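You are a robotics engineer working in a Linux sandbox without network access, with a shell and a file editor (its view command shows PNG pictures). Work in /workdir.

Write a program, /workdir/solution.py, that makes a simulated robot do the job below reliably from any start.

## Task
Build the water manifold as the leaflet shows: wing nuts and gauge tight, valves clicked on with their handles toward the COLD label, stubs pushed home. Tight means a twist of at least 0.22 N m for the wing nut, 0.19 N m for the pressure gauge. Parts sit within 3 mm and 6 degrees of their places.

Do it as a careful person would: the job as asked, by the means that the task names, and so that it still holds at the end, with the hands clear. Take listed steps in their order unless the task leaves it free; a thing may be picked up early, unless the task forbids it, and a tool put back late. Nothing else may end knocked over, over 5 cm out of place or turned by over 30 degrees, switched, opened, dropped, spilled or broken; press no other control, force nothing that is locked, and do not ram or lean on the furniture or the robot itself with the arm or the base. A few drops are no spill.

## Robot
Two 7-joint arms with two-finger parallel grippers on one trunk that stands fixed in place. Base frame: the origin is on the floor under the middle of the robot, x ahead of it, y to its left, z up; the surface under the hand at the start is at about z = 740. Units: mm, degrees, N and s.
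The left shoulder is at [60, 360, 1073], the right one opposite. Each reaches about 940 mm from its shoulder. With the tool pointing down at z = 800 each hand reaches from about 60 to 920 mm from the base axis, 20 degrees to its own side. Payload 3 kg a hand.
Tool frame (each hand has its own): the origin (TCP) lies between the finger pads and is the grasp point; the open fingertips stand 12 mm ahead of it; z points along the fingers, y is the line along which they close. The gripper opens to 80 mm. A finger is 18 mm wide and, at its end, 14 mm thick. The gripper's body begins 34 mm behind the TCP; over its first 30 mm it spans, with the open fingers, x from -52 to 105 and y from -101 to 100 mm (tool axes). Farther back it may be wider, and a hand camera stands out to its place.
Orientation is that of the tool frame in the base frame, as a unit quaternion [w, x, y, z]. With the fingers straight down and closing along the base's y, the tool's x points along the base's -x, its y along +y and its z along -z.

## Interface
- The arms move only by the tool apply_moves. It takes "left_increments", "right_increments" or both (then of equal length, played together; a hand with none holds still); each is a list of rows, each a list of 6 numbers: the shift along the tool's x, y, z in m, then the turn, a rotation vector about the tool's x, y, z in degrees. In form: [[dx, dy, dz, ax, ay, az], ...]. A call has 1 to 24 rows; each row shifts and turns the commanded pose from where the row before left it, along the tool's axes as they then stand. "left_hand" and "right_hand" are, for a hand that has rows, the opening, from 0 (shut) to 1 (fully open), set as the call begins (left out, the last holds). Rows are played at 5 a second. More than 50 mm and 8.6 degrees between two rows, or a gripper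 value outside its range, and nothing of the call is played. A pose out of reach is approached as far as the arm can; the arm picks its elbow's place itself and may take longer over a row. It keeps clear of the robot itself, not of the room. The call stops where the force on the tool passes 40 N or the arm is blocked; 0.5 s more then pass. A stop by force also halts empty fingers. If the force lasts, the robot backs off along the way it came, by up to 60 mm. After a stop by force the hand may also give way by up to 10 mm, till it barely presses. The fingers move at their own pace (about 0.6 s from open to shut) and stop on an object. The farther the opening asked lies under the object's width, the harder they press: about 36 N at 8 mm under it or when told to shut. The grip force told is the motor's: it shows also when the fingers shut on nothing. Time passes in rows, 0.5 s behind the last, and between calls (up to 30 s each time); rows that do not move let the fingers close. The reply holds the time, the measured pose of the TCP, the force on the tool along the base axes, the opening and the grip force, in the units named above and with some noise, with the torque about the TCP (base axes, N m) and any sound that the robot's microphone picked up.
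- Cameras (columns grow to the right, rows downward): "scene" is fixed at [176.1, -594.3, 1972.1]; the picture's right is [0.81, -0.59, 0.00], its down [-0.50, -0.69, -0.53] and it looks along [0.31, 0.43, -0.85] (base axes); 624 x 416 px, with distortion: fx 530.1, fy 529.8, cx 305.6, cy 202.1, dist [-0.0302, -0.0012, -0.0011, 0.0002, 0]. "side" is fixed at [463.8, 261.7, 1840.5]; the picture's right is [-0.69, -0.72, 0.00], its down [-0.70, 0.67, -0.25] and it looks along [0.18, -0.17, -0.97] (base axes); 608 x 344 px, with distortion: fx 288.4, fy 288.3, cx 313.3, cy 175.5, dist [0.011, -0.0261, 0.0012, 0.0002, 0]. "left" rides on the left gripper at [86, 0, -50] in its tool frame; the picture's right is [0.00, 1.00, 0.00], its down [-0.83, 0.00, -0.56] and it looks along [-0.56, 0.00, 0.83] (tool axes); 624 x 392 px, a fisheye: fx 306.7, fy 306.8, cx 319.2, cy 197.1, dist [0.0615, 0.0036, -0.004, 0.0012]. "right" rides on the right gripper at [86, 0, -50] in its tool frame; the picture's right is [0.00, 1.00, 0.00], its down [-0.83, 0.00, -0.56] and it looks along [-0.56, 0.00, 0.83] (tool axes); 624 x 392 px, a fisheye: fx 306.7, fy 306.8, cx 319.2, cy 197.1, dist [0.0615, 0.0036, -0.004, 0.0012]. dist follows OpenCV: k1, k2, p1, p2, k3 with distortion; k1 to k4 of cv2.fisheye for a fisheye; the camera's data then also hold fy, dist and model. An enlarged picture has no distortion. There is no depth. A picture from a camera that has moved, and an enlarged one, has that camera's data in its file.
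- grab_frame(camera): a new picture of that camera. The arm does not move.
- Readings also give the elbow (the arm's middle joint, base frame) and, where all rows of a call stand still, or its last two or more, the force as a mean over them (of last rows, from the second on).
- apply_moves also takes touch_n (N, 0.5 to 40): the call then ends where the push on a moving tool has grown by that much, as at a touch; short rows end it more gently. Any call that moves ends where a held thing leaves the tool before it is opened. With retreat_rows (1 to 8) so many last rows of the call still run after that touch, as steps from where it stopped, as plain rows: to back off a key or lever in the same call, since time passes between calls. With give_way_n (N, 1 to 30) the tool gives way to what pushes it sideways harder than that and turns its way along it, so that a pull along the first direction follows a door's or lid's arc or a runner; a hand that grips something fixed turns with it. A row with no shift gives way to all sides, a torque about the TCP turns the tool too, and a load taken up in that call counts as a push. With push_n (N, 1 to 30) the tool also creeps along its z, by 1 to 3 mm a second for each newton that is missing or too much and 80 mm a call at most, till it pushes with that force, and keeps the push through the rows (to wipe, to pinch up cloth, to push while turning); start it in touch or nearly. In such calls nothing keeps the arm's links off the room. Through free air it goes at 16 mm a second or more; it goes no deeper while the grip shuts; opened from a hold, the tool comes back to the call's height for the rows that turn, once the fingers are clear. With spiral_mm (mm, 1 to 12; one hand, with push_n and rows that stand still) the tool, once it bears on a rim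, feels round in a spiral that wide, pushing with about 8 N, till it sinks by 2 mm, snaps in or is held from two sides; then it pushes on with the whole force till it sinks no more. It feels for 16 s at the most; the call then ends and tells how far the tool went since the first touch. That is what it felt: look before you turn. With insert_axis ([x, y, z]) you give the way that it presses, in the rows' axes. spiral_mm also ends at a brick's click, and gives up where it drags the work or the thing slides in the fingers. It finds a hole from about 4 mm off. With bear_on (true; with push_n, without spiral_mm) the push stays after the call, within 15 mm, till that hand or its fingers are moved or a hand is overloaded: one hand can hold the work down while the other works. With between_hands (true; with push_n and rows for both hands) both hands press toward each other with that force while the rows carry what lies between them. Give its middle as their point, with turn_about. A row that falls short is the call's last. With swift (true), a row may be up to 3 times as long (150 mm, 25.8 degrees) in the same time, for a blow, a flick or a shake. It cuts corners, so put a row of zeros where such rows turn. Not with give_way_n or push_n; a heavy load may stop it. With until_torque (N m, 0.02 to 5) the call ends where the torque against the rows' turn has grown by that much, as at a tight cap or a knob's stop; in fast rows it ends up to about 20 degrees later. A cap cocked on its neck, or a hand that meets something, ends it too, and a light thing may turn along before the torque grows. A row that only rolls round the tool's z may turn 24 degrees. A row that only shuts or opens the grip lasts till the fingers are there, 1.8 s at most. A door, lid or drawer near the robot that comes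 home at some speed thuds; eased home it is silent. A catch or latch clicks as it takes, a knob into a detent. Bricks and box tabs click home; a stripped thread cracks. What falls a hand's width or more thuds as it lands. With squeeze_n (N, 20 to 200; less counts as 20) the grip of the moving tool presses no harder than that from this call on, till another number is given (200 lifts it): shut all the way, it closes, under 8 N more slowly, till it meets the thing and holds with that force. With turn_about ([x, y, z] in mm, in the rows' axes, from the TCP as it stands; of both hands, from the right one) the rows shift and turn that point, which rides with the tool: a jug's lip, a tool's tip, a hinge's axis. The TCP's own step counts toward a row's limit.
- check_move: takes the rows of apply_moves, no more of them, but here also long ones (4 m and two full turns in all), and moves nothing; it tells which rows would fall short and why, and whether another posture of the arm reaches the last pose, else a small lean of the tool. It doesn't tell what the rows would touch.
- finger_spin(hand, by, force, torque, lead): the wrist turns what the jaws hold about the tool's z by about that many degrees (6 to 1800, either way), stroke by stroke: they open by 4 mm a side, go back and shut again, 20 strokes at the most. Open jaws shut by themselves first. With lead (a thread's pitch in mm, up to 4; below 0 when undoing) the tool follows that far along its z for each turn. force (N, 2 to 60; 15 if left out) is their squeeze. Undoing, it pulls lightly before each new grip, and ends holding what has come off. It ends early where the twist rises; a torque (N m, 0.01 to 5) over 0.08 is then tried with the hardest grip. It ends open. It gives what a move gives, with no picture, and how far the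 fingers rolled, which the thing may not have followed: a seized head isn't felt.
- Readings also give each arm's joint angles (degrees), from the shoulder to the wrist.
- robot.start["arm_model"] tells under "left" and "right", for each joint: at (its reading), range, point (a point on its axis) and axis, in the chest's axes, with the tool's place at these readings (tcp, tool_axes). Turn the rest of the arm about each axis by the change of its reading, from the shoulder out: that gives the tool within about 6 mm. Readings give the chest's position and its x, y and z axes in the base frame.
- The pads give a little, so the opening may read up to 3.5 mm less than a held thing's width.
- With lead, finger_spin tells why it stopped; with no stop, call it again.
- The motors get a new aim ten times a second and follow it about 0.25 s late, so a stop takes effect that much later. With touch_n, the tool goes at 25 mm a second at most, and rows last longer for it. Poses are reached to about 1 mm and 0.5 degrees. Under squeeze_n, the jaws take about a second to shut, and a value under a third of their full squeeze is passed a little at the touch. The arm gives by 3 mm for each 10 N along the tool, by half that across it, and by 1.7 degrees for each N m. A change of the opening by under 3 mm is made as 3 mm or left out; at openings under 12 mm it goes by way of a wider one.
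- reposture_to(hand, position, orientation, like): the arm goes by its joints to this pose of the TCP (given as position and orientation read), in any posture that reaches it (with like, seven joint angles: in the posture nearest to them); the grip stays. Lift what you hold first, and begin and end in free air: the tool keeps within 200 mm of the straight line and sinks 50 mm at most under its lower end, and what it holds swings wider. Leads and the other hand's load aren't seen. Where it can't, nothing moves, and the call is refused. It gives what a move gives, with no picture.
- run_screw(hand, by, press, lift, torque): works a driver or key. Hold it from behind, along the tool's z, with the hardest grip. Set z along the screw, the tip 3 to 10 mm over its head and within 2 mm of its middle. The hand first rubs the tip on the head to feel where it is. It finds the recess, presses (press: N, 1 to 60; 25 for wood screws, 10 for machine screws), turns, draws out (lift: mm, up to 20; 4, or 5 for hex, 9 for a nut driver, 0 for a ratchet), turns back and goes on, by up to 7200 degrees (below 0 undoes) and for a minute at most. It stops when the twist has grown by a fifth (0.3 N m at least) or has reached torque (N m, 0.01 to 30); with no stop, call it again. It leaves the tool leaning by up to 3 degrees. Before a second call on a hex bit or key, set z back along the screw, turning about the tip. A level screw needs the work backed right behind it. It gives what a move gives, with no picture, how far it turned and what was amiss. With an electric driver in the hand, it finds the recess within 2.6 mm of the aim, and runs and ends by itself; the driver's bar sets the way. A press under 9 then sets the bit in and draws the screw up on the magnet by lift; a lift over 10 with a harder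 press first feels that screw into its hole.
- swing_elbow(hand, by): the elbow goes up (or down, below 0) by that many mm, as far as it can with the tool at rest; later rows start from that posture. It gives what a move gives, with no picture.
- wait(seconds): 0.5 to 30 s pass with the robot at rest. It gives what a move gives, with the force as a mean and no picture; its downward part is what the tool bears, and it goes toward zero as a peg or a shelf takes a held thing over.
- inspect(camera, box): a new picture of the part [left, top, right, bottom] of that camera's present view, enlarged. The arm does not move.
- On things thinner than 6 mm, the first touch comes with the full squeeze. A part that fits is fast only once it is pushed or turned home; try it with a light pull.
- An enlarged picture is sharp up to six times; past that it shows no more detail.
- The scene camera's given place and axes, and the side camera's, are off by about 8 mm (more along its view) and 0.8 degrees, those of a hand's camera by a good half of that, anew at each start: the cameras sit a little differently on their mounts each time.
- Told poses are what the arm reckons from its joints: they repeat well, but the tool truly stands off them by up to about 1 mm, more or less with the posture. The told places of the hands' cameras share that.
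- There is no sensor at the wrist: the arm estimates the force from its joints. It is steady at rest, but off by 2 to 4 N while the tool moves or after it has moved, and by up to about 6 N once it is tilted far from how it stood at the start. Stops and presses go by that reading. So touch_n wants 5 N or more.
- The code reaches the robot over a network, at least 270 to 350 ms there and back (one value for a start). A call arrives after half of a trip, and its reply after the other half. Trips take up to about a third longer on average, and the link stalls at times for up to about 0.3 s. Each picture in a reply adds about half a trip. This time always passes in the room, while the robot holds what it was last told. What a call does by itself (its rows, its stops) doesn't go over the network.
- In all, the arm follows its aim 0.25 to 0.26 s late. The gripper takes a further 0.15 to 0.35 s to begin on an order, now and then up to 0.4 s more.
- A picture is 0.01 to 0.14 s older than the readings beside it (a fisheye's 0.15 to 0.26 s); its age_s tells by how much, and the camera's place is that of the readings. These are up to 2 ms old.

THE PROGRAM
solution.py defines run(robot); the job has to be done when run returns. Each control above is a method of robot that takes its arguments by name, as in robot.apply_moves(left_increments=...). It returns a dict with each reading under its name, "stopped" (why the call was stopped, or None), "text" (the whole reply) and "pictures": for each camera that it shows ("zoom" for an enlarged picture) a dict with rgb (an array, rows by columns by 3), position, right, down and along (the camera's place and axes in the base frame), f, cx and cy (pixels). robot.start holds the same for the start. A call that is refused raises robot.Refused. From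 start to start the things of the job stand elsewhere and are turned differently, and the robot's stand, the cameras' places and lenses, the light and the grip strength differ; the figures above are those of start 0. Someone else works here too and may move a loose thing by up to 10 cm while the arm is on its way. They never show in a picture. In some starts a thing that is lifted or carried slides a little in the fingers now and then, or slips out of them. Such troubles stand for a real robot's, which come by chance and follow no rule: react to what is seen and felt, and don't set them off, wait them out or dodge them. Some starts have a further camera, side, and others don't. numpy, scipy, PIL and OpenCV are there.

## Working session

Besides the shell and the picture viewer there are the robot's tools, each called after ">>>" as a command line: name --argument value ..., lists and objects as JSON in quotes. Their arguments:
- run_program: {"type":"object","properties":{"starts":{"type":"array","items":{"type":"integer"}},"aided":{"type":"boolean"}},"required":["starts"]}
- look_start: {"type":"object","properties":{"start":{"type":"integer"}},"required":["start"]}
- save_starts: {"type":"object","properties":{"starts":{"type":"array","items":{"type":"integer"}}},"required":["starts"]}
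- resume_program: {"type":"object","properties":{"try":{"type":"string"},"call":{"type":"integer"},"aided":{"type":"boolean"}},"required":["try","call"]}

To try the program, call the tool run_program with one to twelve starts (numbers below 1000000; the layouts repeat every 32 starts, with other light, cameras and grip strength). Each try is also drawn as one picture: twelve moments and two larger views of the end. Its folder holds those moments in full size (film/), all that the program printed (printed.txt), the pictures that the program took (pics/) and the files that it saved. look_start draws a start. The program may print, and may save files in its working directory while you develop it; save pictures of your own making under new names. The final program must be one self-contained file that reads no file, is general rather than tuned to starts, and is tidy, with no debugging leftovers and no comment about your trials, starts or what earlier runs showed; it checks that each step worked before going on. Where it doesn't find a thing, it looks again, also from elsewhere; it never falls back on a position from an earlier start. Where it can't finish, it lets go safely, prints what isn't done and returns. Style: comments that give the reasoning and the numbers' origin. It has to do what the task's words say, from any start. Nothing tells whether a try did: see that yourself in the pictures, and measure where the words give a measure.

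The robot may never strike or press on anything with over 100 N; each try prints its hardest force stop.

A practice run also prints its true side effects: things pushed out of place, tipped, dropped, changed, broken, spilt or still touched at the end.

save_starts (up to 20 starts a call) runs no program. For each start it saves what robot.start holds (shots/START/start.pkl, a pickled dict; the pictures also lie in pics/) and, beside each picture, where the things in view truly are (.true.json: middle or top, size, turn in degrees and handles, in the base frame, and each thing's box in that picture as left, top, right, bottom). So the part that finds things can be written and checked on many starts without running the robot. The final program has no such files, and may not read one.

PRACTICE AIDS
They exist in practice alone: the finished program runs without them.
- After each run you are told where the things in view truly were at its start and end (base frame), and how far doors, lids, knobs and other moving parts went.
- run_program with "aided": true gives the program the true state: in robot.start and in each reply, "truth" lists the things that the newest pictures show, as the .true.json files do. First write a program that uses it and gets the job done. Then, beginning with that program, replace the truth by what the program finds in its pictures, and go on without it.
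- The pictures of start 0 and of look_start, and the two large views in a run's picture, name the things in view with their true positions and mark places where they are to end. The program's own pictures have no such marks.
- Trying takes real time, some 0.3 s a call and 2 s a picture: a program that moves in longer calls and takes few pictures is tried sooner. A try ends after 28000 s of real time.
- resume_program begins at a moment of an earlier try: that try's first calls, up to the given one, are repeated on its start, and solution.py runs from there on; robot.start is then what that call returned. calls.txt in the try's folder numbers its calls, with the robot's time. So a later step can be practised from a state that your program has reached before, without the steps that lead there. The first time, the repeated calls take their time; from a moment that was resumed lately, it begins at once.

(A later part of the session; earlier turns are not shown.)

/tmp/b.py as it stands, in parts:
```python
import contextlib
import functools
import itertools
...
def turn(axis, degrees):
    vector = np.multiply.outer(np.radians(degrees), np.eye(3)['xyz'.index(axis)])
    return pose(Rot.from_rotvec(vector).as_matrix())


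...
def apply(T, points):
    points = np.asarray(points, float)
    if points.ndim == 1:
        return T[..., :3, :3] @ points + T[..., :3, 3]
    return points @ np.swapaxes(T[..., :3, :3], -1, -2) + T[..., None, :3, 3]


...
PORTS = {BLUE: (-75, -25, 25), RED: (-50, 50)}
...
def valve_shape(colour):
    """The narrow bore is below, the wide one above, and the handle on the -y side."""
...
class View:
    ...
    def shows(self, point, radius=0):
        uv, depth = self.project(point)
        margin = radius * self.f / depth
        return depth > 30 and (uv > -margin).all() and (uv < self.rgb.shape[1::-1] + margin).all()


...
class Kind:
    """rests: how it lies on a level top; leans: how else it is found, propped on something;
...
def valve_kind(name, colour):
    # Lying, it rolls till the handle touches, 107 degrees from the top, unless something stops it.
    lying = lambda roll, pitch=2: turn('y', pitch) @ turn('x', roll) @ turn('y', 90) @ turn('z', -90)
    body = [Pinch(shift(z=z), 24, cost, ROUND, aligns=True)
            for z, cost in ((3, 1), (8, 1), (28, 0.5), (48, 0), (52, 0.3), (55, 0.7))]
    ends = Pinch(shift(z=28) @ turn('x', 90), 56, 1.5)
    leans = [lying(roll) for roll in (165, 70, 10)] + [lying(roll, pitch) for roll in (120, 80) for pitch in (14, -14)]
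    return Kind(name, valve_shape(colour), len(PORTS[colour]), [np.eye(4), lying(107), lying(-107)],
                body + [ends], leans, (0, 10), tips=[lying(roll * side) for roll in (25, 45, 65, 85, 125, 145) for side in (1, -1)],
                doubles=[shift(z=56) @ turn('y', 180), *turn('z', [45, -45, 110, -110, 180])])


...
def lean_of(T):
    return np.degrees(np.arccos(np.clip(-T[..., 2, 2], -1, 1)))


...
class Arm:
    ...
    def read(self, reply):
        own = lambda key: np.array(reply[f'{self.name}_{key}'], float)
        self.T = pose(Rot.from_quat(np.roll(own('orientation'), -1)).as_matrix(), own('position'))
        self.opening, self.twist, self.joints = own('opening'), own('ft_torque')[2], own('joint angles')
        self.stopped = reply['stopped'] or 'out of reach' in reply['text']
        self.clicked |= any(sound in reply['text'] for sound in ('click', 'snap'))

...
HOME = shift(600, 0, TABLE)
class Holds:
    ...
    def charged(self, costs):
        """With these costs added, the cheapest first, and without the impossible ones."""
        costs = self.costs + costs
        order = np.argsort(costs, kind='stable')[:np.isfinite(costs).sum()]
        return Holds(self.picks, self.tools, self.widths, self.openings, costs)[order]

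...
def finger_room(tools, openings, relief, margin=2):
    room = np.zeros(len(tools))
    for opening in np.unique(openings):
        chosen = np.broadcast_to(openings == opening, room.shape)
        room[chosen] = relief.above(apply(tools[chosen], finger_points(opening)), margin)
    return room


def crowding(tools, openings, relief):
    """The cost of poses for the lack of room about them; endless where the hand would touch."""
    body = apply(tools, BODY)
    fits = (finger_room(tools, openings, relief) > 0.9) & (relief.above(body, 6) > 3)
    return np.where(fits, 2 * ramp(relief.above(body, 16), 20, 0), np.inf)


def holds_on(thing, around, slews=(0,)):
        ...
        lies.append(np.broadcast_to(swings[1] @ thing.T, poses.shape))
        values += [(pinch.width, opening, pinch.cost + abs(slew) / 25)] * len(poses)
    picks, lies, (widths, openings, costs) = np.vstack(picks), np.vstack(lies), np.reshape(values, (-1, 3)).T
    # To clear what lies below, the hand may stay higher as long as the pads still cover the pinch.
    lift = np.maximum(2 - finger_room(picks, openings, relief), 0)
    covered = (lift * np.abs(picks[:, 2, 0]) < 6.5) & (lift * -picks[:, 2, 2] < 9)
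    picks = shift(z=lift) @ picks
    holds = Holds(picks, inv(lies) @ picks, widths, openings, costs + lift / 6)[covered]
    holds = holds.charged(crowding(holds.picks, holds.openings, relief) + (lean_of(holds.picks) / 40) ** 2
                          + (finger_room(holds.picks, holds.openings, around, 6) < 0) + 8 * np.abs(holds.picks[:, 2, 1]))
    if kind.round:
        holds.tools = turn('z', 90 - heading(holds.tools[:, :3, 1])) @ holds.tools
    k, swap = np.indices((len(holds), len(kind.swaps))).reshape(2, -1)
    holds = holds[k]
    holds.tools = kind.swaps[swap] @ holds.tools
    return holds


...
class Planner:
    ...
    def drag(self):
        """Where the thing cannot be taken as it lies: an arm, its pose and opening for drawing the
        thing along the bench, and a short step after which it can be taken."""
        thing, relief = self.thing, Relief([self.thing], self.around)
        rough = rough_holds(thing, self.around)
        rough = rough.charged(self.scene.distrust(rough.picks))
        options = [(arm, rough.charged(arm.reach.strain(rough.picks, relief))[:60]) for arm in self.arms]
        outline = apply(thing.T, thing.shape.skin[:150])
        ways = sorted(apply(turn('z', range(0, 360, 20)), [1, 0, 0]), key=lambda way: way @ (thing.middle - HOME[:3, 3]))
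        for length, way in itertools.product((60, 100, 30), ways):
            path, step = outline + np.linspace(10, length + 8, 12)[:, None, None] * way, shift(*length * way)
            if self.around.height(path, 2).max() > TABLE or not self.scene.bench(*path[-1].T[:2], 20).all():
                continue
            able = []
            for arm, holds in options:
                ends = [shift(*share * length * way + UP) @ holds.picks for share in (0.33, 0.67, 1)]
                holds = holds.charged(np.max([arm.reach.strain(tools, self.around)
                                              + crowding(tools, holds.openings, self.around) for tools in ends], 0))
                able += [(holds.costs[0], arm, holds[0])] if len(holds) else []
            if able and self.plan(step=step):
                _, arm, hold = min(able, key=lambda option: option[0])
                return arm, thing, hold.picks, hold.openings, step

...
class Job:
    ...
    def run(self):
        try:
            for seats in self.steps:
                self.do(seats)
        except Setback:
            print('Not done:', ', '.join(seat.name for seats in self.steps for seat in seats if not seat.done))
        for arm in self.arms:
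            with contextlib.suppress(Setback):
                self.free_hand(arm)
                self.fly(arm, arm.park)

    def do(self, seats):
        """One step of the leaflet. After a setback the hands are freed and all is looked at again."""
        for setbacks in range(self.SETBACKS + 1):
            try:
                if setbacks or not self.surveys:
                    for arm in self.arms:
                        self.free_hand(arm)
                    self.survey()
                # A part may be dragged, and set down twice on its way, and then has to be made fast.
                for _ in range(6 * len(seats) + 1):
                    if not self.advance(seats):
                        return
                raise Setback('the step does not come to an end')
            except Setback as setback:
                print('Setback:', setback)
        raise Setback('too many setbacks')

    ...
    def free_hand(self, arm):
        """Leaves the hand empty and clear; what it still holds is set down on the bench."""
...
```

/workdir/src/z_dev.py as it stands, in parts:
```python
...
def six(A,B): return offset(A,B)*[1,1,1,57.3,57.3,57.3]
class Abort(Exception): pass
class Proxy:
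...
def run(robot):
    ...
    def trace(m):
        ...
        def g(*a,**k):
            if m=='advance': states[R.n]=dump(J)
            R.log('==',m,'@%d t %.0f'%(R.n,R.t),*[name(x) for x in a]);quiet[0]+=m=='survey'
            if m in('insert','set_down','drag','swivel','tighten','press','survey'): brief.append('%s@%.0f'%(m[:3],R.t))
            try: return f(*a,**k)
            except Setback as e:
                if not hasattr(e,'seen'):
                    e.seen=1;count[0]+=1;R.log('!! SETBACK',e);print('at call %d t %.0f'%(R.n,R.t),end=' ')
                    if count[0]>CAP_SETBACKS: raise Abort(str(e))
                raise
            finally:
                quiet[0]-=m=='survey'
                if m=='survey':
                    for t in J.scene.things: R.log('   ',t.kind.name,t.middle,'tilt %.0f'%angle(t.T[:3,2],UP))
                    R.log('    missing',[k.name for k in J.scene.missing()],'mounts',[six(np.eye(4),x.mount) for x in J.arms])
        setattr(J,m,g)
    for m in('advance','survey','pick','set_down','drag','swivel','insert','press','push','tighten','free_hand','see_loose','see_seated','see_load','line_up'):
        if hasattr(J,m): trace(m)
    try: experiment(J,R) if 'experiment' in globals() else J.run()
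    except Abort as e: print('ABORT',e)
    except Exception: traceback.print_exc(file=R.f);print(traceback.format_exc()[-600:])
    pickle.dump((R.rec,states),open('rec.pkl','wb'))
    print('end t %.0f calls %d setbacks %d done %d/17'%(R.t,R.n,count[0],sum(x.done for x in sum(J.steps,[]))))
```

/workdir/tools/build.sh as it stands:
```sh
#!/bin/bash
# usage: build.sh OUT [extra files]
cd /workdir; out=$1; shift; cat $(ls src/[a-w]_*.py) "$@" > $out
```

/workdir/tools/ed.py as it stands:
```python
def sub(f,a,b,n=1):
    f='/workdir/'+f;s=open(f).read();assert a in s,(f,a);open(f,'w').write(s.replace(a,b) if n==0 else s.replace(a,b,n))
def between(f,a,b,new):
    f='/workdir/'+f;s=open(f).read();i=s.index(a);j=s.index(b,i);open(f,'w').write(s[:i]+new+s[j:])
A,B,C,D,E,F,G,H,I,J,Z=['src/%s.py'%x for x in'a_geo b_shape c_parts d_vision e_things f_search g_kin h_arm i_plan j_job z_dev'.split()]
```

```bash
cd /workdir && python - <<'E'
exec(open('tools/ed.py').read())
sub(A,'import contextlib\n','''"""Builds the water manifold as the leaflet shows.

Both hand cameras survey the bench, and shapes of the parts are fitted to the pictures. The steps are
then done in the leaflet's order, one arm at a time. For each part a planner finds a hold, and sets the
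part down on the way if it has to be turned over or handed across. Each fit is lined up from one close
picture of both the part and its seat, and is checked by sight and by touch before the work goes on.
After any setback the hands are freed and the bench is surveyed anew.

Lengths are in mm, angles in degrees unless said otherwise, and forces in N.
"""
import contextlib
''')
sub(E,"""    leans = [lying(roll) for roll in (165, 70, 10)] + [lying(roll, pitch) for roll in (120, 80) for pitch in (14, -14)]
    return Kind(name, valve_shape(colour), len(PORTS[colour]), [np.eye(4), lying(107), lying(-107)],
                body + [ends], leans, (0, 10), tips=[lying(roll * side) for roll in (25, 45, 65, 85, 125, 145) for side in (1, -1)],
""","""    leans = ([lying(roll) for roll in (165, 70, 10)]
             + [lying(roll, pitch) for roll in (120, 80) for pitch in (14, -14)])
    tips = [lying(roll * side) for roll in (25, 45, 65, 85, 125, 145) for side in (1, -1)]
    return Kind(name, valve_shape(colour), len(PORTS[colour]), [np.eye(4), lying(107), lying(-107)],
                body + [ends], leans, (0, 10), tips=tips,
""")
sub(I,"""    holds = holds.charged(crowding(holds.picks, holds.openings, relief) + (lean_of(holds.picks) / 40) ** 2
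                          + (finger_room(holds.picks, holds.openings, around, 6) < 0) + 8 * np.abs(holds.picks[:, 2, 1]))
""","""    # An upright hand is liked best, with level jaws and with room beside the fingers.
    awkward = (lean_of(holds.picks) / 40) ** 2 + 8 * np.abs(holds.picks[:, 2, 1])
    holds = holds.charged(crowding(holds.picks, holds.openings, relief) + awkward
                          + (finger_room(holds.picks, holds.openings, around, 6) < 0))
""")
sub(I,"""        ways = sorted(apply(turn('z', range(0, 360, 20)), [1, 0, 0]), key=lambda way: way @ (thing.middle - HOME[:3, 3]))
""","""        # The ways that lead toward the middle of the bench come first.
        ways = sorted(turn('z', range(0, 360, 20))[:, :3, 0], key=lambda way: way @ (thing.middle - HOME[:3, 3]))
""")
sub(J,"""            except Setback as setback:
                print('Setback:', setback)
""","""            except Exception as setback:    # a refused call, or a fit that fails outright, is one as well
                print('Setback:', setback if isinstance(setback, Setback) else repr(setback))
""")
sub(J,"with contextlib.suppress(Setback):\n                self.free_hand(arm)","with contextlib.suppress(Exception):\n                self.free_hand(arm)")
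sub(Z,"class Abort(Exception)","class Abort(BaseException)")
sub(Z,"""                raise
            finally:""","""                raise
            except Exception as e:
                if not hasattr(e,'seen'): e.seen=1;count[0]+=1;traceback.print_exc(file=R.f)
                raise
            finally:""")
sub(Z,"for m in('advance','survey','pick',","for m in('advance','survey','pick','carry',")
import glob
for f in sorted(glob.glob('src/[a-j]_*.py')):
    s=open(f).read().strip('\n')+'\n'
    open(f,'w').write(s if 'a_geo' in f else '\n\n'+s)
E
tools/build.sh /tmp/b.py; python -c "exec(open('/tmp/b.py').read())"; awk 'length>120' /tmp/b.py; wc /tmp/b.py; tools/build.sh solution.py src/z_dev.py; (timeout 500 python tools/fake.py 1 | cut -c1-600) & (TROUBLE=1 timeout 500 python tools/fake.py 3 | cut -c1-600); wait
```

```text
  2133  13709 110573 /tmp/b.py
1 OK t 1215 calls 542 pics 123 real 148 minres 13 rman:10/9 rman:0/0 rstr:4/5 rstr:25/24* lstr:4/4 rnut:4/4* rnut:45/45 rnut:9/10* rnut:45/45 lgau:0/0 lval:46/45* rval:0/0 lval:12/12* lval:51/40* rval:4/5 lval:27/28* lval:51/50* lval:0/0 lval:51/40* lval:0/0 lval:18/18* rval:41/50* rval:10/10 rstu:0/0 rstu:0/0 rstu:0/0 rstu:0/0 rstu:0/0 []
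3 OK t 1183 calls 526 pics 122 real 157 minres 13 lman:0/0 lman:10/10 rstr:15/14 rstr:0/0 rnut:45/45 rnut:10/10* rnut:45/45 lgau:0/0 rval:38/34* lval:9/9 lval:52/40* lval:5/4 lval:17/18* lval:51/40* rval:14/14 lval:3/3* lval:42/50* lval:0/0 lval:8/8* lval:42/50* lval:0/0 rstu:0/0 rstu:0/0 rstu:0/0 rstu:0/0 rstu:0/0 ['(moved red valve)', '(moved board)', '(slid strap)', '(slid blue stub)', '(slid red stub)', '(slid blue stub)']
```

>>> run_program --starts '[129,131,132,135,139,142,143,144]'

```text
start 129: the program ran to its end; ended at 1353 s after 583 calls; force stops 0; side effects: none; picture: runs/035_start129/film.png
truly, at the start (base frame, mm): manifold backboard middle [579.0, -61.0, 775.0], turned -92.0 degrees; cold manifold middle [733.0, -39.0, 761.0], turned -85.0 degrees; pipe stub middle [724.0, -313.0, 793.0], turned -93.0 degrees; pipe stub middle [719.0, -405.0, 793.0], turned -93.0 degrees; pipe stub middle [716.0, -451.0, 793.0], turned -93.0 degrees; hot manifold middle [793.0, -29.0, 761.0], turned -88.0 degrees; pipe stub middle [721.0, -359.0, 793.0], turned -93.0 degrees; pipe stub middle [714.0, -496.0, 793.0], turned -93.0 degrees; clamp strap middle [819.0, -288.0, 748.0], turned 20.0 degrees; clamp strap middle [519.0, -559.0, 748.0], turned 162.0 degrees; shutoff valve middle [524.0, 418.0, 751.0], turned -44.0 degrees; shutoff valve middle [463.0, 212.0, 751.0], turned 21.0 degrees; shutoff valve middle [487.0, 310.0, 751.0], turned 32.0 degrees; shutoff valve middle [592.0, 396.0, 754.0], turned 110.0 degrees; shutoff valve middle [650.0, 384.0, 751.0], turned -63.0 degrees; wing nut middle [527.0, -283.0, 749.0], turned 124.0 degrees
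truly, at the end (base frame, mm): manifold backboard middle [580.0, -62.0, 775.0], turned -92.0 degrees; cold manifold middle [537.0, -72.0, 785.0], turned -92.0 degrees; pipe stub middle [540.0, 16.0, 873.0], turned -53.0 degrees; pipe stub middle [539.0, -35.0, 873.0], turned -64.0 degrees; pipe stub middle [536.0, -84.0, 873.0], turned -54.0 degrees; hot manifold middle [621.0, -75.0, 785.0], turned -92.0 degrees; pipe stub middle [623.0, -13.0, 873.0], turned -58.0 degrees; pipe stub middle [621.0, -113.0, 873.0], turned -59.0 degrees; clamp strap middle [577.0, -183.0, 789.0], turned -92.0 degrees; clamp strap middle [584.0, 60.0, 789.0], turned -91.0 degrees; shutoff valve middle [531.0, -85.0, 820.0], turned -92.0 degrees; shutoff valve middle [534.0, 15.0, 820.0], turned -92.0 degrees; shutoff valve middle [533.0, -35.0, 820.0], turned -92.0 degrees; shutoff valve middle [617.0, -13.0, 820.0], turned -91.0 degrees; shutoff valve middle [615.0, -112.0, 820.0], turned -91.0 degrees; wing nut middle [583.0, 60.0, 808.0], turned -169.0 degrees
end t 1352 calls 583 setbacks 0 done 17/17

start 131: the program ran to its end; ended at 1611 s after 621 calls; force stops 1, the hardest at 40 N; side effects: none; picture: runs/035_start131/film.png
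truly, at the start (base frame, mm): manifold backboard middle [476.0, -1.0, 775.0], turned -178.0 degrees; cold manifold middle [693.0, 78.0, 761.0], turned -92.0 degrees; pipe stub middle [683.0, -227.0, 793.0], turned -86.0 degrees; pipe stub middle [691.0, -319.0, 793.0], turned -86.0 degrees; pipe stub middle [694.0, -365.0, 793.0], turned -86.0 degrees; hot manifold middle [780.0, 14.0, 761.0], turned -100.0 degrees; pipe stub middle [687.0, -273.0, 793.0], turned -86.0 degrees; pipe stub middle [698.0, -410.0, 793.0], turned -86.0 degrees; clamp strap middle [800.0, -296.0, 748.0], turned 26.0 degrees; clamp strap middle [587.0, -476.0, 748.0], turned -76.0 degrees; shutoff valve middle [550.0, 207.0, 756.0], turned -96.0 degrees; shutoff valve middle [671.0, 482.0, 751.0], turned 173.0 degrees; shutoff valve middle [463.0, 193.0, 751.0], turned -20.0 degrees; shutoff valve middle [520.0, 536.0, 751.0], turned -45.0 degrees; shutoff valve middle [586.0, 429.0, 761.0], turned -77.0 degrees; wing nut middle [604.0, -196.0, 749.0], turned -178.0 degrees
truly, at the end (base frame, mm): manifold backboard middle [475.0, 0.0, 775.0], turned -178.0 degrees; cold manifold middle [461.0, 41.0, 785.0], turned -178.0 degrees; pipe stub middle [548.0, 44.0, 873.0], turned -56.0 degrees; pipe stub middle [498.0, 43.0, 873.0], turned -17.0 degrees; pipe stub middle [449.0, 40.0, 873.0], turned -47.0 degrees; hot manifold middle [465.0, -43.0, 785.0], turned -178.0 degrees; pipe stub middle [527.0, -40.0, 873.0], turned -59.0 degrees; pipe stub middle [427.0, -44.0, 873.0], turned -44.0 degrees; clamp strap middle [597.0, 5.0, 789.0], turned 3.0 degrees; clamp strap middle [354.0, -4.0, 789.0], turned 2.0 degrees; shutoff valve middle [448.0, 46.0, 820.0], turned -176.0 degrees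; shutoff valve middle [548.0, 50.0, 820.0], turned -177.0 degrees; shutoff valve middle [498.0, 48.0, 820.0], turned -179.0 degrees; shutoff valve middle [427.0, -38.0, 820.0], turned -177.0 degrees; shutoff valve middle [527.0, -34.0, 820.0], turned -176.0 degrees; wing nut middle [597.0, 4.0, 808.0], turned 132.0 degrees
at call 555 t 1445 Setback: the hot stub 2 does not sit right
end t 1610 calls 621 setbacks 1 done 17/17

start 132: the program ran to its end; ended at 1534 s after 668 calls; force stops 0; side effects: none; picture: runs/035_start132/film.png
truly, at the start (base frame, mm): manifold backboard middle [600.0, 150.0, 775.0], turned -90.0 degrees; cold manifold middle [789.0, 344.0, 761.0], turned 93.0 degrees; pipe stub middle [653.0, -69.0, 793.0], turned -80.0 degrees; pipe stub middle [669.0, -160.0, 793.0], turned -80.0 degrees; pipe stub middle [677.0, -205.0, 793.0], turned -80.0 degrees; hot manifold middle [839.0, -49.0, 761.0], turned -85.0 degrees; pipe stub middle [661.0, -115.0, 793.0], turned -80.0 degrees; pipe stub middle [685.0, -251.0, 793.0], turned -80.0 degrees; clamp strap middle [387.0, -67.0, 748.0], turned -162.0 degrees; clamp strap middle [672.0, -367.0, 748.0], turned -73.0 degrees; shutoff valve middle [471.0, 634.0, 751.0], turned 123.0 degrees; shutoff valve middle [640.0, 363.0, 751.0], turned -12.0 degrees; shutoff valve middle [844.0, 368.0, 751.0], turned -117.0 degrees; shutoff valve middle [489.0, 493.0, 751.0], turned 148.0 degrees; shutoff valve middle [563.0, 601.0, 753.0], turned 131.0 degrees; wing nut middle [769.0, -74.0, 749.0], turned -26.0 degrees
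truly, at the end (base frame, mm): manifold backboard middle [600.0, 151.0, 775.0], turned -90.0 degrees; cold manifold middle [559.0, 139.0, 785.0], turned -90.0 degrees; pipe stub middle [559.0, 226.0, 873.0], turned -53.0 degrees; pipe stub middle [560.0, 177.0, 873.0], turned -54.0 degrees; pipe stub middle [559.0, 126.0, 873.0], turned -50.0 degrees; hot manifold middle [643.0, 139.0, 785.0], turned -90.0 degrees; pipe stub middle [644.0, 200.0, 873.0], turned -59.0 degrees; pipe stub middle [643.0, 101.0, 873.0], turned -56.0 degrees; clamp strap middle [602.0, 272.0, 789.0], turned -91.0 degrees; clamp strap middle [600.0, 30.0, 789.0], turned -91.0 degrees; shutoff valve middle [554.0, 226.0, 820.0], turned -90.0 degrees; shutoff valve middle [553.0, 177.0, 820.0], turned -90.0 degrees; shutoff valve middle [553.0, 126.0, 820.0], turned -90.0 degrees; shutoff valve middle [638.0, 201.0, 820.0], turned -90.0 degrees; shutoff valve middle [637.0, 101.0, 820.0], turned -90.0 degrees; wing nut middle [599.0, 29.0, 808.0], turned -80.0 degrees
at call 449 t 1019 Setback: the left hand was stopped on its way
end t 1534 calls 668 setbacks 1 done 17/17

start 135: the program ran to its end; ended at 1581 s after 682 calls; force stops 0; side effects: none; picture: runs/035_start135/film.png
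truly, at the start (base frame, mm): manifold backboard middle [485.0, 90.0, 775.0], turned -169.0 degrees; cold manifold middle [733.0, 110.0, 761.0], turned -90.0 degrees; pipe stub middle [694.0, -118.0, 793.0], turned -89.0 degrees; pipe stub middle [696.0, -210.0, 793.0], turned -89.0 degrees; pipe stub middle [698.0, -256.0, 793.0], turned -89.0 degrees; hot manifold middle [810.0, 104.0, 761.0], turned -87.0 degrees; pipe stub middle [695.0, -164.0, 793.0], turned -89.0 degrees; pipe stub middle [699.0, -302.0, 793.0], turned -89.0 degrees; clamp strap middle [583.0, -235.0, 748.0], turned -32.0 degrees; clamp strap middle [929.0, -207.0, 748.0], turned -86.0 degrees; shutoff valve middle [764.0, 335.0, 751.0], turned -45.0 degrees; shutoff valve middle [493.0, 518.0, 753.0], turned -157.0 degrees; shutoff valve middle [559.0, 553.0, 753.0], turned 117.0 degrees; shutoff valve middle [483.0, 467.0, 751.0], turned 11.0 degrees; shutoff valve middle [449.0, 312.0, 751.0], turned 167.0 degrees; wing nut middle [571.0, -63.0, 749.0], turned 27.0 degrees
truly, at the end (base frame, mm): manifold backboard middle [483.0, 92.0, 775.0], turned -169.0 degrees; cold manifold middle [463.0, 131.0, 785.0], turned -169.0 degrees; pipe stub middle [548.0, 148.0, 873.0], turned -63.0 degrees; pipe stub middle [499.0, 137.0, 873.0], turned -55.0 degrees; pipe stub middle [450.0, 128.0, 873.0], turned -62.0 degrees; hot manifold middle [479.0, 49.0, 785.0], turned -169.0 degrees; pipe stub middle [540.0, 60.0, 873.0], turned -68.0 degrees; pipe stub middle [442.0, 41.0, 873.0], turned -43.0 degrees; clamp strap middle [603.0, 116.0, 789.0], turned 11.0 degrees; clamp strap middle [363.0, 68.0, 789.0], turned 12.0 degrees; shutoff valve middle [547.0, 153.0, 820.0], turned -168.0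 degrees; shutoff valve middle [449.0, 134.0, 820.0], turned -170.0 degrees; shutoff valve middle [498.0, 143.0, 820.0], turned -168.0 degrees; shutoff valve middle [441.0, 47.0, 820.0], turned -169.0 degrees; shutoff valve middle [539.0, 66.0, 820.0], turned -168.0 degrees; wing nut middle [364.0, 68.0, 808.0], turned -172.0 degrees
at call 102 t 253 Setback: the wing nut at the closed end does not sit right
end t 1581 calls 682 setbacks 1 done 17/17

start 139: the program ran to its end; ended at 984 s after 356 calls; force stops 0; side effects: none; picture: runs/035_start139/film.png
truly, at the start (base frame, mm): manifold backboard middle [483.0, -98.0, 775.0], turned 154.0 degrees; cold manifold middle [732.0, -112.0, 761.0], turned -93.0 degrees; pipe stub middle [661.0, -286.0, 793.0], turned -92.0 degrees; pipe stub middle [657.0, -378.0, 793.0], turned -92.0 degrees; pipe stub middle [656.0, -424.0, 793.0], turned -92.0 degrees; hot manifold middle [803.0, -84.0, 761.0], turned -96.0 degrees; pipe stub middle [659.0, -332.0, 793.0], turned -92.0 degrees; pipe stub middle [654.0, -470.0, 793.0], turned -92.0 degrees; clamp strap middle [799.0, -322.0, 748.0], turned -12.0 degrees; clamp strap middle [392.0, -408.0, 748.0], turned 79.0 degrees; shutoff valve middle [464.0, 335.0, 751.0], turned -154.0 degrees; shutoff valve middle [473.0, 244.0, 757.0], turned -124.0 degrees; shutoff valve middle [445.0, 126.0, 751.0], turned 23.0 degrees; shutoff valve middle [626.0, 292.0, 751.0], turned 13.0 degrees; shutoff valve middle [541.0, 147.0, 761.0], turned -114.0 degrees; wing nut middle [686.0, -577.0, 749.0], turned -180.0 degrees
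truly, at the end (base frame, mm): manifold backboard middle [483.0, -98.0, 775.0], turned 154.0 degrees; cold manifold middle [491.0, -55.0, 785.0], turned 154.0 degrees; pipe stub middle [661.0, -286.0, 793.0], turned -92.0 degrees; pipe stub middle [657.0, -378.0, 793.0], turned -92.0 degrees; pipe stub middle [656.0, -424.0, 793.0], turned -92.0 degrees; hot manifold middle [455.0, -130.0, 785.0], turned 154.0 degrees; pipe stub middle [659.0, -332.0, 793.0], turned -92.0 degrees; pipe stub middle [654.0, -470.0, 793.0], turned -92.0 degrees; clamp strap middle [594.0, -151.0, 789.0], turned -26.0 degrees; clamp strap middle [375.0, -44.0, 789.0], turned 154.0 degrees; shutoff valve middle [464.0, 335.0, 751.0], turned -154.0 degrees; shutoff valve middle [473.0, 244.0, 757.0], turned -124.0 degrees; shutoff valve middle [445.0, 126.0, 751.0], turned 23.0 degrees; shutoff valve middle [626.0, 292.0, 751.0], turned 13.0 degrees; shutoff valve middle [541.0, 147.0, 761.0], turned -114.0 degrees; wing nut middle [598.0, -528.0, 751.0], turned 48.0 degrees
at call 203 t 533 Setback: the right hand was stopped on its way
at call 230 t 584 Setback: no way to bring the wing nut at the inlet end
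at call 255 t 663 Setback: no way to bring the wing nut at the inlet end
at call 280 t 743 Setback: no way to bring the wing nut at the inlet end
at call 305 t 821 Setback: no way to bring the wing nut at the inlet end
at call 331 t 904 Setback: no way to bring the wing nut at the inlet end
at call 356 t 982 ABORT no way to bring the wing nut at the inlet end
end t 982 calls 356 setbacks 7 done 5/17

start 142: the program ran to its end; ended at 1417 s after 614 calls; force stops 0; side effects: none; picture: runs/035_start142/film.png
truly, at the start (base frame, mm): manifold backboard middle [511.0, -9.0, 775.0], turned 176.0 degrees; cold manifold middle [756.0, -25.0, 761.0], turned -92.0 degrees; pipe stub middle [762.0, -220.0, 793.0], turned -94.0 degrees; pipe stub middle [755.0, -312.0, 793.0], turned -94.0 degrees; pipe stub middle [751.0, -358.0, 793.0], turned -94.0 degrees; hot manifold middle [821.0, -27.0, 761.0], turned -92.0 degrees; pipe stub middle [758.0, -266.0, 793.0], turned -94.0 degrees; pipe stub middle [748.0, -404.0, 793.0], turned -94.0 degrees; clamp strap middle [504.0, -245.0, 748.0], turned -46.0 degrees; clamp strap middle [662.0, -372.0, 748.0], turned -22.0 degrees; shutoff valve middle [455.0, 275.0, 751.0], turned 139.0 degrees; shutoff valve middle [624.0, 244.0, 751.0], turned -32.0 degrees; shutoff valve middle [528.0, 303.0, 761.0], turned 17.0 degrees; shutoff valve middle [801.0, 154.0, 751.0], turned -35.0 degrees; shutoff valve middle [424.0, 171.0, 751.0], turned 16.0 degrees; wing nut middle [600.0, -200.0, 749.0], turned -161.0 degrees
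truly, at the end (base frame, mm): manifold backboard middle [509.0, -8.0, 775.0], turned 175.0 degrees; cold manifold middle [501.0, 35.0, 785.0], turned 175.0 degrees; pipe stub middle [587.0, 27.0, 873.0], turned -75.0 degrees; pipe stub middle [537.0, 32.0, 873.0], turned -79.0 degrees; pipe stub middle [488.0, 35.0, 873.0], turned -71.0 degrees; hot manifold middle [493.0, -49.0, 785.0], turned 175.0 degrees; pipe stub middle [555.0, -54.0, 873.0], turned -71.0 degrees; pipe stub middle [456.0, -46.0, 873.0], turned -53.0 degrees; clamp strap middle [631.0, -18.0, 789.0], turned -5.0 degrees; clamp strap middle [388.0, 2.0, 789.0], turned -5.0 degrees; shutoff valve middle [488.0, 41.0, 820.0], turned 174.0 degrees; shutoff valve middle [538.0, 38.0, 820.0], turned 177.0 degrees; shutoff valve middle [588.0, 34.0, 820.0], turned 175.0 degrees; shutoff valve middle [456.0, -40.0, 820.0], turned 176.0 degrees; shutoff valve middle [556.0, -48.0, 820.0], turned 175.0 degrees; wing nut middle [631.0, -18.0, 808.0], turned 167.0 degrees
end t 1417 calls 614 setbacks 0 done 17/17

start 143: the program ran to its end; ended at 1651 s after 628 calls; force stops 1, the hardest at 40 N; side effects: none; picture: runs/035_start143/film.png
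truly, at the start (base frame, mm): manifold backboard middle [660.0, 28.0, 775.0], turned -91.0 degrees; cold manifold middle [797.0, 134.0, 761.0], turned -95.0 degrees; pipe stub middle [696.0, -206.0, 793.0], turned -90.0 degrees; pipe stub middle [696.0, -298.0, 793.0], turned -90.0 degrees; pipe stub middle [696.0, -344.0, 793.0], turned -90.0 degrees; hot manifold middle [878.0, 150.0, 761.0], turned 82.0 degrees; pipe stub middle [696.0, -252.0, 793.0], turned -90.0 degrees; pipe stub middle [696.0, -390.0, 793.0], turned -90.0 degrees; clamp strap middle [392.0, -336.0, 748.0], turned -103.0 degrees; clamp strap middle [496.0, -5.0, 748.0], turned 153.0 degrees; shutoff valve middle [647.0, 536.0, 751.0], turned 38.0 degrees; shutoff valve middle [601.0, 333.0, 761.0], turned -92.0 degrees; shutoff valve middle [716.0, 458.0, 751.0], turned 103.0 degrees; shutoff valve middle [516.0, 319.0, 751.0], turned 164.0 degrees; shutoff valve middle [500.0, 429.0, 751.0], turned 9.0 degrees; wing nut middle [846.0, -248.0, 749.0], turned -166.0 degrees
truly, at the end (base frame, mm): manifold backboard middle [658.0, 27.0, 775.0], turned -91.0 degrees; cold manifold middle [616.0, 15.0, 785.0], turned -91.0 degrees; pipe stub middle [618.0, 102.0, 873.0], turned -70.0 degrees; pipe stub middle [618.0, 53.0, 873.0], turned -72.0 degrees; pipe stub middle [616.0, 3.0, 873.0], turned -50.0 degrees; hot manifold middle [700.0, 14.0, 785.0], turned -91.0 degrees; pipe stub middle [701.0, 76.0, 873.0], turned -46.0 degrees; pipe stub middle [699.0, -24.0, 873.0], turned -32.0 degrees; clamp strap middle [656.0, -96.0, 789.0], turned -91.0 degrees; clamp strap middle [661.0, 149.0, 789.0], turned 89.0 degrees; shutoff valve middle [611.0, 3.0, 820.0], turned -94.0 degrees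; shutoff valve middle [613.0, 102.0, 820.0], turned -91.0 degrees; shutoff valve middle [612.0, 53.0, 820.0], turned -91.0 degrees; shutoff valve middle [695.0, 76.0, 820.0], turned -91.0 degrees; shutoff valve middle [693.0, -24.0, 820.0], turned -92.0 degrees; wing nut middle [661.0, 149.0, 808.0], turned -98.0 degrees
end t 1651 calls 628 setbacks 0 done 17/17

start 144: the program did not end by itself; ended at 49 s after 24 calls; force stops 0; side effects: none; picture: runs/035_start144/film.png
truly, at the start (base frame, mm): manifold backboard middle [597.0, -22.0, 775.0], turned -92.0 degrees; cold manifold middle [740.0, -28.0, 761.0], turned -87.0 degrees; pipe stub middle [594.0, -272.0, 793.0], turned -92.0 degrees; pipe stub middle [591.0, -364.0, 793.0], turned -92.0 degrees; pipe stub middle [589.0, -410.0, 793.0], turned -92.0 degrees; hot manifold middle [815.0, -48.0, 761.0], turned -93.0 degrees; pipe stub middle [592.0, -318.0, 793.0], turned -92.0 degrees; pipe stub middle [587.0, -456.0, 793.0], turned -92.0 degrees; clamp strap middle [815.0, -360.0, 748.0], turned 48.0 degrees; clamp strap middle [461.0, -387.0, 748.0], turned 67.0 degrees; shutoff valve middle [666.0, 177.0, 751.0], turned -52.0 degrees; shutoff valve middle [449.0, 350.0, 751.0], turned 16.0 degrees; shutoff valve middle [758.0, 346.0, 751.0], turned -13.0 degrees; shutoff valve middle [778.0, 212.0, 751.0], turned 133.0 degrees; shutoff valve middle [449.0, 161.0, 751.0], turned -109.0 degrees; wing nut middle [400.0, -100.0, 749.0], turned 4.0 degrees
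truly, at the end (base frame, mm): manifold backboard middle [597.0, -22.0, 775.0], turned -92.0 degrees; cold manifold middle [740.0, -28.0, 761.0], turned -87.0 degrees; pipe stub middle [594.0, -272.0, 793.0], turned -92.0 degrees; pipe stub middle [591.0, -364.0, 793.0], turned -92.0 degrees; pipe stub middle [589.0, -410.0, 793.0], turned -92.0 degrees; hot manifold middle [815.0, -48.0, 761.0], turned -93.0 degrees; pipe stub middle [592.0, -318.0, 793.0], turned -92.0 degrees; pipe stub middle [587.0, -456.0, 793.0], turned -92.0 degrees; clamp strap middle [815.0, -360.0, 748.0], turned 48.0 degrees; clamp strap middle [461.0, -387.0, 748.0], turned 67.0 degrees; shutoff valve middle [666.0, 177.0, 751.0], turned -52.0 degrees; shutoff valve middle [449.0, 350.0, 751.0], turned 16.0 degrees; shutoff valve middle [758.0, 346.0, 751.0], turned -13.0 degrees; shutoff valve middle [778.0, 212.0, 751.0], turned 133.0 degrees; shutoff valve middle [449.0, 161.0, 751.0], turned -109.0 degrees; wing nut middle [400.0, -100.0, 749.0], turned 4.0 degrees
```

```bash
cd /workdir; ls runs/035_start144; cat runs/035_start144/printed.txt; tail -30 runs/035_start144/log.txt | cut -c1-250; tail -5 runs/035_start144/calls.txt
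```

```text
calls.txt
film
film.png
log.txt
pics
printed.txt
solution.py
start.pkl
== free_hand @0 t 0 left
#1 cpu 0.0 t 1.1 l n2 d0 a0  p [ 528.1  117.7 1047.2] F [-0.1  0.   0.2] Mz -0.01 o 79.9 q [21, -2, 6, 125, 0, 57, 27] left joints allow a turn about the tool's z of: [230.0, -90.0]
== free_hand @1 t 1 right
#2 cpu 0.0 t 2.5 r n2 d0 a0  p [ 469.1 -251.3 1014.7] F [0. 0. 0.] Mz 0.00 o 79.9 q [7, -17, 8, 146, 3, 51, 13] right joints allow a turn about the tool's z of: [110.0, -230.0]
== survey @2 t 2
#3 cpu 0.0 t 5.5 r n10 d320 a2  p [ 419.5 -560.1 1049.6] F [1.3 1.2 0.6] Mz 0.16 o 79.9 q [-11, -23, -18, 145, -8, 57, -23] right joints allow a turn about the tool's z of: [150.0, -230.0]
#4 cpu 0.0 t 8.7 l n11 d366 a33 {'hand': 1.0} p [ 517.   480.5 1086.5] F [ 0.9 -2.4 -1.8] Mz -0.16 o 79.9 q [1, 5, -14, 108, -5, 96, -12] left joints allow a turn about the tool's z of: [190.0, -130.0]
#5 cpu 0.0 pic left [125, 3, 513, 391]
#6 cpu 0.1 t 12.4 l n11 d270 a76 {'hand': 1.0} p [ 601.3  223.6 1068.1] F [-0.3 -1.  -0.1] Mz -0.07 o 79.9 q [14, 3, -2, 116, 9, 63, 78] left joints allow a turn about the tool's z of: [280.0, -40.0]
#7 cpu 0.0 pic left [125, 3, 513, 391]
#8 cpu 0.1 t 15.9 l n10 d113 a71 {'hand': 1.0} p [ 700.5  170.2 1076.9] F [-0.8  1.3 -0.3] Mz -0.04 o 79.9 q [12, 32, 5, 70, 1, 92, 16] left joints allow a turn about the tool's z of: [240.0, -110.0]
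#9 cpu 0.0 pic left [125, 3, 513, 391]
#10 cpu 0.1 t 19.8 l n11 d198 a80 {'hand': 1.0} p [ 506.4  208.2 1078.1] F [ 0.   0.1 -1.6] Mz -0.01 o 79.9 q [11, -9, 11, 126, -10, 70, -54] left joints allow a turn about the tool's z of: [150.0, -170.0]
#11 cpu 0.0 pic left [125, 3, 513, 391]
#12 cpu 0.1 t 24.1 l n14 d393 a92 {'hand': 1.0} p [ 805.   463.2 1081.2] F [-2.   1.3 -0.1] Mz -0.13 o 79.9 q [-10, 28, 3, 82, -3, 53, -176] left joints allow a turn about the tool's z of: [40.0, -320.0]
#13 cpu 0.0 pic left [125, 3, 513, 391]
#14 cpu 0.1 t 30.5 l n24 d399 a171  p [ 420.2  560.3 1051.6] F [-1.3 -0.3  0.5] Mz -0.17 o 79.9 q [-20, -22, -9, 145, -4, 58, -26] left joints allow a turn about the tool's z of: [230.0, -190.0]
#15 cpu 0.0 t 32.5 r n5 d131 a30 {'hand': 1.0} p [ 517.3 -479.6 1086. ] F [1.1 0.5 1.7] Mz 0.17 o 79.9 q [-3, 5, -9, 108, -6, 97, -12] right joints allow a turn about the tool's z of: [130.0, -190.0]
#16 cpu 0.0 pic right [125, 3, 513, 391]
#17 cpu 0.1 t 36.3 r n11 d271 a76 {'hand': 1.0} p [ 601.7 -222.7 1067.4] F [ 0.2 -0.7  1.7] Mz 0.12 o 79.9 q [9, 3, 2, 115, 9, 64, 78] right joints allow a turn about the tool's z of: [40.0, -280.0]
#18 cpu 0.0 pic right [125, 3, 513, 391]
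#19 cpu 0.1 t 39.9 r n10 d113 a71 {'hand': 1.0} p [ 700.2 -168.6 1077.9] F [1.8 0.8 1.9] Mz 0.09 o 79.9 q [9, 33, 9, 69, -1, 92, 17] right joints allow a turn about the tool's z of: [110.0, -240.0]
#20 cpu 0.0 pic right [125, 3, 513, 391]
#21 cpu 0.1 t 43.6 r n11 d199 a80 {'hand': 1.0} p [ 505.4 -206.6 1077.8] F [-0.5 -1.   2. ] Mz 0.01 o 79.9 q [8, -9, 15, 127, -10, 70, -54] right joints allow a turn about the tool's z of: [170.0, -150.0]
#22 cpu 0.0 pic right [125, 3, 513, 391]
#23 cpu 0.1 t 48.0 r n14 d393 a91 {'hand': 1.0} p [ 804.8 -461.  1080.3] F [ 1.7 -0.3  0. ] Mz 0.08 o 79.9 q [-13, 28, 6, 82, -5, 54, -175] right joints allow a turn about the tool's z of: [310.0, -40.0]
#24 cpu 0.0 pic right [125, 3, 513, 391]
20 40.2 s inspect
21 43.6 s apply_moves
22 44.0 s inspect
23 48.0 s apply_moves
24 48.4 s inspect
```

```bash
cd /workdir && cat tools/lg.sh; tools/lg.sh 035_start139 185 232 | cut -c1-260
```

```text
#!/bin/bash
# lg.sh RUN FROM TO : condensed log
awk -v a=$2 -v b=$3 '/^#/{n=substr($1,2)+0} n>=a&&n<=b' /workdir/runs/$1/log.txt | sed -E "s/(left|right) joints allow a turn about the tool's z of: \[[^]]*\]//; s/stopped in row ([0-9]+) \((left|right) hand\): the /STOP\1 /; s/; the commanded pose.*//; s/ on the tool changed by as much as was asked| grew by the amount asked//; s/cpu 0\.[0-9] //; s/ e 0.00//; s/[{}']//g; s/ +/ /g; s/-0\. /0 /g; s/\. / /g" | grep -v "^== \(advance\|line_up\|see_load\|see_seated\)\| pic " | ( [ -z "$Q" ] && sed -E 's/ q \[[^]]*\]//' || cat ) | cut -c1-200
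#185 t 483.8 r n1 d0 a3 p [ 592.9 -151.3 815 ] F [1.1 0.5 1.3] Mz 0.41 o 16.4 
#186 t 485.0 r n1 d0 a3 p [ 592.9 -151.4 815 ] F [2.9 0.3 1.8] Mz 0.59 o 16.4 
#187 t 486.7 r n1 d0 a0 hand: 0.7 p [ 592.9 -151.3 815 ] F [2 0.3 2.3] Mz -0.03 o 56.4 
#188 t 489.0 r n4 d43 a0 p [ 592.7 -151.3 857.7] F [0.7 1.2 1.3] Mz -0.15 o 56.4 
 fit board (6, 3) q 0.38 e 0.60 [-0.3 0.7 1.3 0.1 0.3 -0.1]
 fit wing nut (5, 2) q 0.34 [-0.1 -1 1.4 0.5 -0.3 4.7]
 fit wing nut (5, 2) q 0.39 [-0.1 -0.8 1.2 0.9 0.9 8.6]
 fit wing nut (5, 2) q 0.64 [-0.1 -0.8 1.1 -0.3 -1.4 4.7]
== pick @189 t 489 right wing nut at [ 685.5 -577 748.9] lean 0/0 to [ 601.3 -559.8 748.9] bench cost 11.2
#190 cpu 1.0 t 494.6 r n14 d460 a29 hand: 1.0 p [ 683.9 -572.1 826.9] F [2.1 1.1 1.3] Mz -0.01 o 80.1 
== see_loose @190 t 495 right 
 fit wing nut (10, 5) q 0.64 [0 0.2 0.9 -0.3 -0.1 -0.2]
 fit wing nut (6, 3) q 0.64 [0 0.1 0.7 -0.1 0 0 ]
 fit wing nut (6, 3) q 0.64 [0 0.2 0.7 -0.1 0 -0.2]
#192 t 500.8 r n7 d75 a0 touch_n: 8, hand: 0.67 p [ 686 -570.7 753.8] F [ 0.8 -1.2 0.8] Mz 0.06 o 54.1 
#193 t 502.9 r n1 d0 a0 hand: 0.0 p [ 685.9 -570.7 753.8] F [ 0.8 -1.2 0.8] Mz 0.06 o 42.4 
== carry @193 t 503 right wing nut at [ 685.5 -576.8 749.6] lean 0/0 to [ 601.3 -559.8 748.9] bench cost 10.5
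#194 t 508.8 r n24 d154 a160 p [ 607.6 -576.2 827.4] F [0.2 0.9 0.2] Mz -0.04 o 42.1 
 fit wing nut (3, 2) q 0.53 [ 0.1 1.2 1 -0.9 -0.2 0.3]
 fit wing nut (6, 3) q 0.53 [ 0.1 1.2 1.1 -0.9 -0.2 0.3]
== set_down @195 t 509 right wing nut at [ 605.5 -568.7 823.7] lean 0/0 to [ 601.3 -559.8 748.9] bench cost 10.5
#196 t 514.4 r n7 d78 a1 touch_n: 8 p [ 607.5 -577.1 753.2] F [0.9 0.1 5.5] Mz 0.12 o 42.1 
#197 t 517.0 r n1 d0 a0 hand: 0.67 p [ 607.5 -577.2 753.2] F [ 2.3 -0.4 0.9] Mz 0.08 o 53.3 
#198 t 519.1 r n5 d77 a0 p [ 607.4 -577.3 828 ] F [ 3.8 -0.6 0.6] Mz -0.03 o 53.3 
== pick @198 t 519 right wing nut at [ 605.5 -570.1 748.9] lean 45/45 to [373.2 -43.5 807.5] wing nut at the inlet end cost 8.5
#199 t 521.7 r n7 d3 a44 hand: 1.0 p [ 607.4 -576.3 830 ] F [-0.5 -2.6 2.1] Mz -0.15 o 80.1 
== see_loose @199 t 522 right 
 fit wing nut (10, 5) q 0.70 [ 0.4 -0.4 0.3 -0.3 -1.2 0.3]
 fit wing nut (6, 3) q 0.71 [0 0 0.2 -0.1 0 -0.1]
 fit wing nut (6, 3) q 0.71 [ 0.3 -0.3 0.2 -0.1 0 0.2]
#201 t 527.8 r n7 d74 a0 touch_n: 8, hand: 0.67 p [ 608.2 -576.8 757.1] F [2.6 1.7 2.2] Mz 0.28 o 54.1 
#202 t 529.9 r n1 d0 a0 hand: 0.0 p [ 608.2 -576.8 756.9] F [2.5 1.7 2.2] Mz 0.28 o 42.6 
== carry @202 t 530 right wing nut at [ 605.8 -570.4 749.1] lean 45/45 to [373.2 -43.5 807.5] wing nut at the inlet end cost 8.5
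#203 t 532.8 r n24 d454 a161 p [ 575.6 -499.9 857.2] F [ 1.5 0.7 -0.5] Mz 0.10 o 0.0 STOP8 held thing left the tool
!! SETBACK the right hand was stopped on its way
== free_hand @203 t 533 left
#204 t 534.2 l n2 d0 a0 p [ 419.9 559.5 1049.9] F [-0.2 -0.1 -0.7] Mz 0.02 o 80.1 
== free_hand @204 t 534 right
#205 t 535.9 r n3 d0 a0 p [ 575.5 -500.3 856.8] F [ 1.4 0.7 -0.5] Mz 0.02 o 0.0 
#206 t 537.5 r n1 d0 a0 hand: 0.12 p [ 575.5 -500.3 856.8] F [ 1.3 0.7 -0.6] Mz 0.03 o 9.9 
#207 t 539.0 r n2 d0 a0 p [ 575.5 -500.3 856.8] F [ 1.4 0.7 -0.5] Mz 0.03 o 9.9 
== survey @207 t 539
#208 t 541.9 r n9 d255 a56 p [ 419.4 -559.7 1050.2] F [-0.2 -1.7 0.2] Mz -0.02 o 9.9 
#209 t 544.1 reposture_tor n1 d0 a0 position: [420.0, -560.0, 1050.0], orientation: [0.0, 0.0, 1.0, 0.0], like: [-10, -23, -18, 145, -8, 58, -23] p [ 419.8 -559.9 1050 ] F [ 0 -1.2 0.7] Mz 0.08 o 9.9
#210 t 546.1 l n5 d127 a30 hand: 1.0 p [ 537.3 529.8 1086.3] F [-2 0.9 -0.6] Mz 0.12 o 80.1 
#212 t 549.5 l n7 d225 a45 hand: 1.0 p [ 570.8 308.5 1068.5] F [-1.2 0.6 0.3] Mz -0.10 o 80.1 
#214 t 552.8 l n6 d175 a39 hand: 1.0 p [ 720.9 219.1 1078.1] F [-0.5 -0.4 1.5] Mz -0.01 o 80.1 
#216 t 556.3 l n8 d238 a44 hand: 1.0 p [ 483.6 234.9 1077.3] F [-1 -0.1 -0.3] Mz -0.02 o 80.1 
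#218 t 560.8 l n13 d434 a50 hand: 1.0 p [ 764.2 566.9 1081.3] F [-2 0.1 -0.9] Mz -0.09 o 80.1 
#220 t 565.6 l n14 d346 a95 p [ 420.1 559.7 1050.6] F [-0.6 1.3 0 ] Mz -0.12 o 80.1 
#221 t 568.5 r n5 d127 a30 hand: 1.0 p [ 537.3 -529.6 1086.7] F [ 2.6 1.2 -1.4] Mz -0.06 o 80.1 
#223 t 572.7 r n7 d223 a46 hand: 1.0 p [ 571.5 -309.9 1066.5] F [ 0.1 -0.9 -1.3] Mz 0.06 o 80.1 
#225 t 576.4 r n6 d175 a39 hand: 1.0 p [ 721 -220.6 1078.5] F [ 0.4 0.7 -1.3] Mz -0.09 o 80.1 
#227 t 579.9 r n8 d238 a44 hand: 1.0 p [ 483.7 -235.4 1077.1] F [1.6 2.5 0.6] Mz 0.00 o 80.1 
#229 t 584.4 r n13 d435 a50 hand: 1.0 p [ 764.5 -567 1080.7] F [ 3.2 -2.5 0.1] Mz -0.08 o 80.1 
 hot manifold [ 454.2 -129.4 785.8] tilt 0
 cold manifold [491.1 -53.9 785.6] tilt 0
 board [483.4 -96.9 776.2] tilt 0
 leaflet [1014.3 -182.8 895.3] tilt 0
 gauge stand [686.6 180.2 750.2] tilt 0
 peg board [533.5 228.2 750.1] tilt 0
 blue stub [ 657.4 -377.7 793.6] tilt 0
 blue stub [ 655.5 -423.7 793.7] tilt 0
 red stub [ 659.5 -331.8 793.4] tilt 0
 red stub [ 653.7 -469.4 793.3] tilt 0
 blue stub [ 661.4 -285.7 793.6] tilt 0
 strap [373.8 -43.3 790.1] tilt 0
 red valve [540.7 147.5 761.2] tilt 92
 gauge [840.7 163.3 766.6] tilt 0
 red valve [626.2 292.1 751.4] tilt 92
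 blue valve [444.7 127 751.2] tilt 92
 blue valve [473.4 244.9 757.6] tilt 103
 strap [ 593 -150.4 789.5] tilt 0
 wing nut [ 593.1 -150.4 809.4] tilt 0
 blue valve [464 335.8 751.2] tilt 92
 wing nut [ 597.6 -527 751.5] tilt 180
 rack [ 657.6 -377.6 753 ] tilt 0
 missing [] mounts [array([-2.7, -0.1, 2 , 0.1, 0 , 0.2]), array([-5.3, 3.2, 4.1, 0.3, 0.1, 0.2])]
!! SETBACK no way to bring the wing nut at the inlet end
== free_hand @230 t 584 left
#231 cpu 22.9 t 610.5 l n2 d0 a0 p [ 419.9 559.6 1050.6] F [-1.5 0.1 -1.6] Mz 0.04 o 80.1 
== free_hand @231 t 610 right
#232 t 612.4 r n2 d0 a0 p [ 764.4 -566.5 1081.2] F [ 3 -2.4 -0.2] Mz -0.12 o 80.1 
== survey @232 t 612
```

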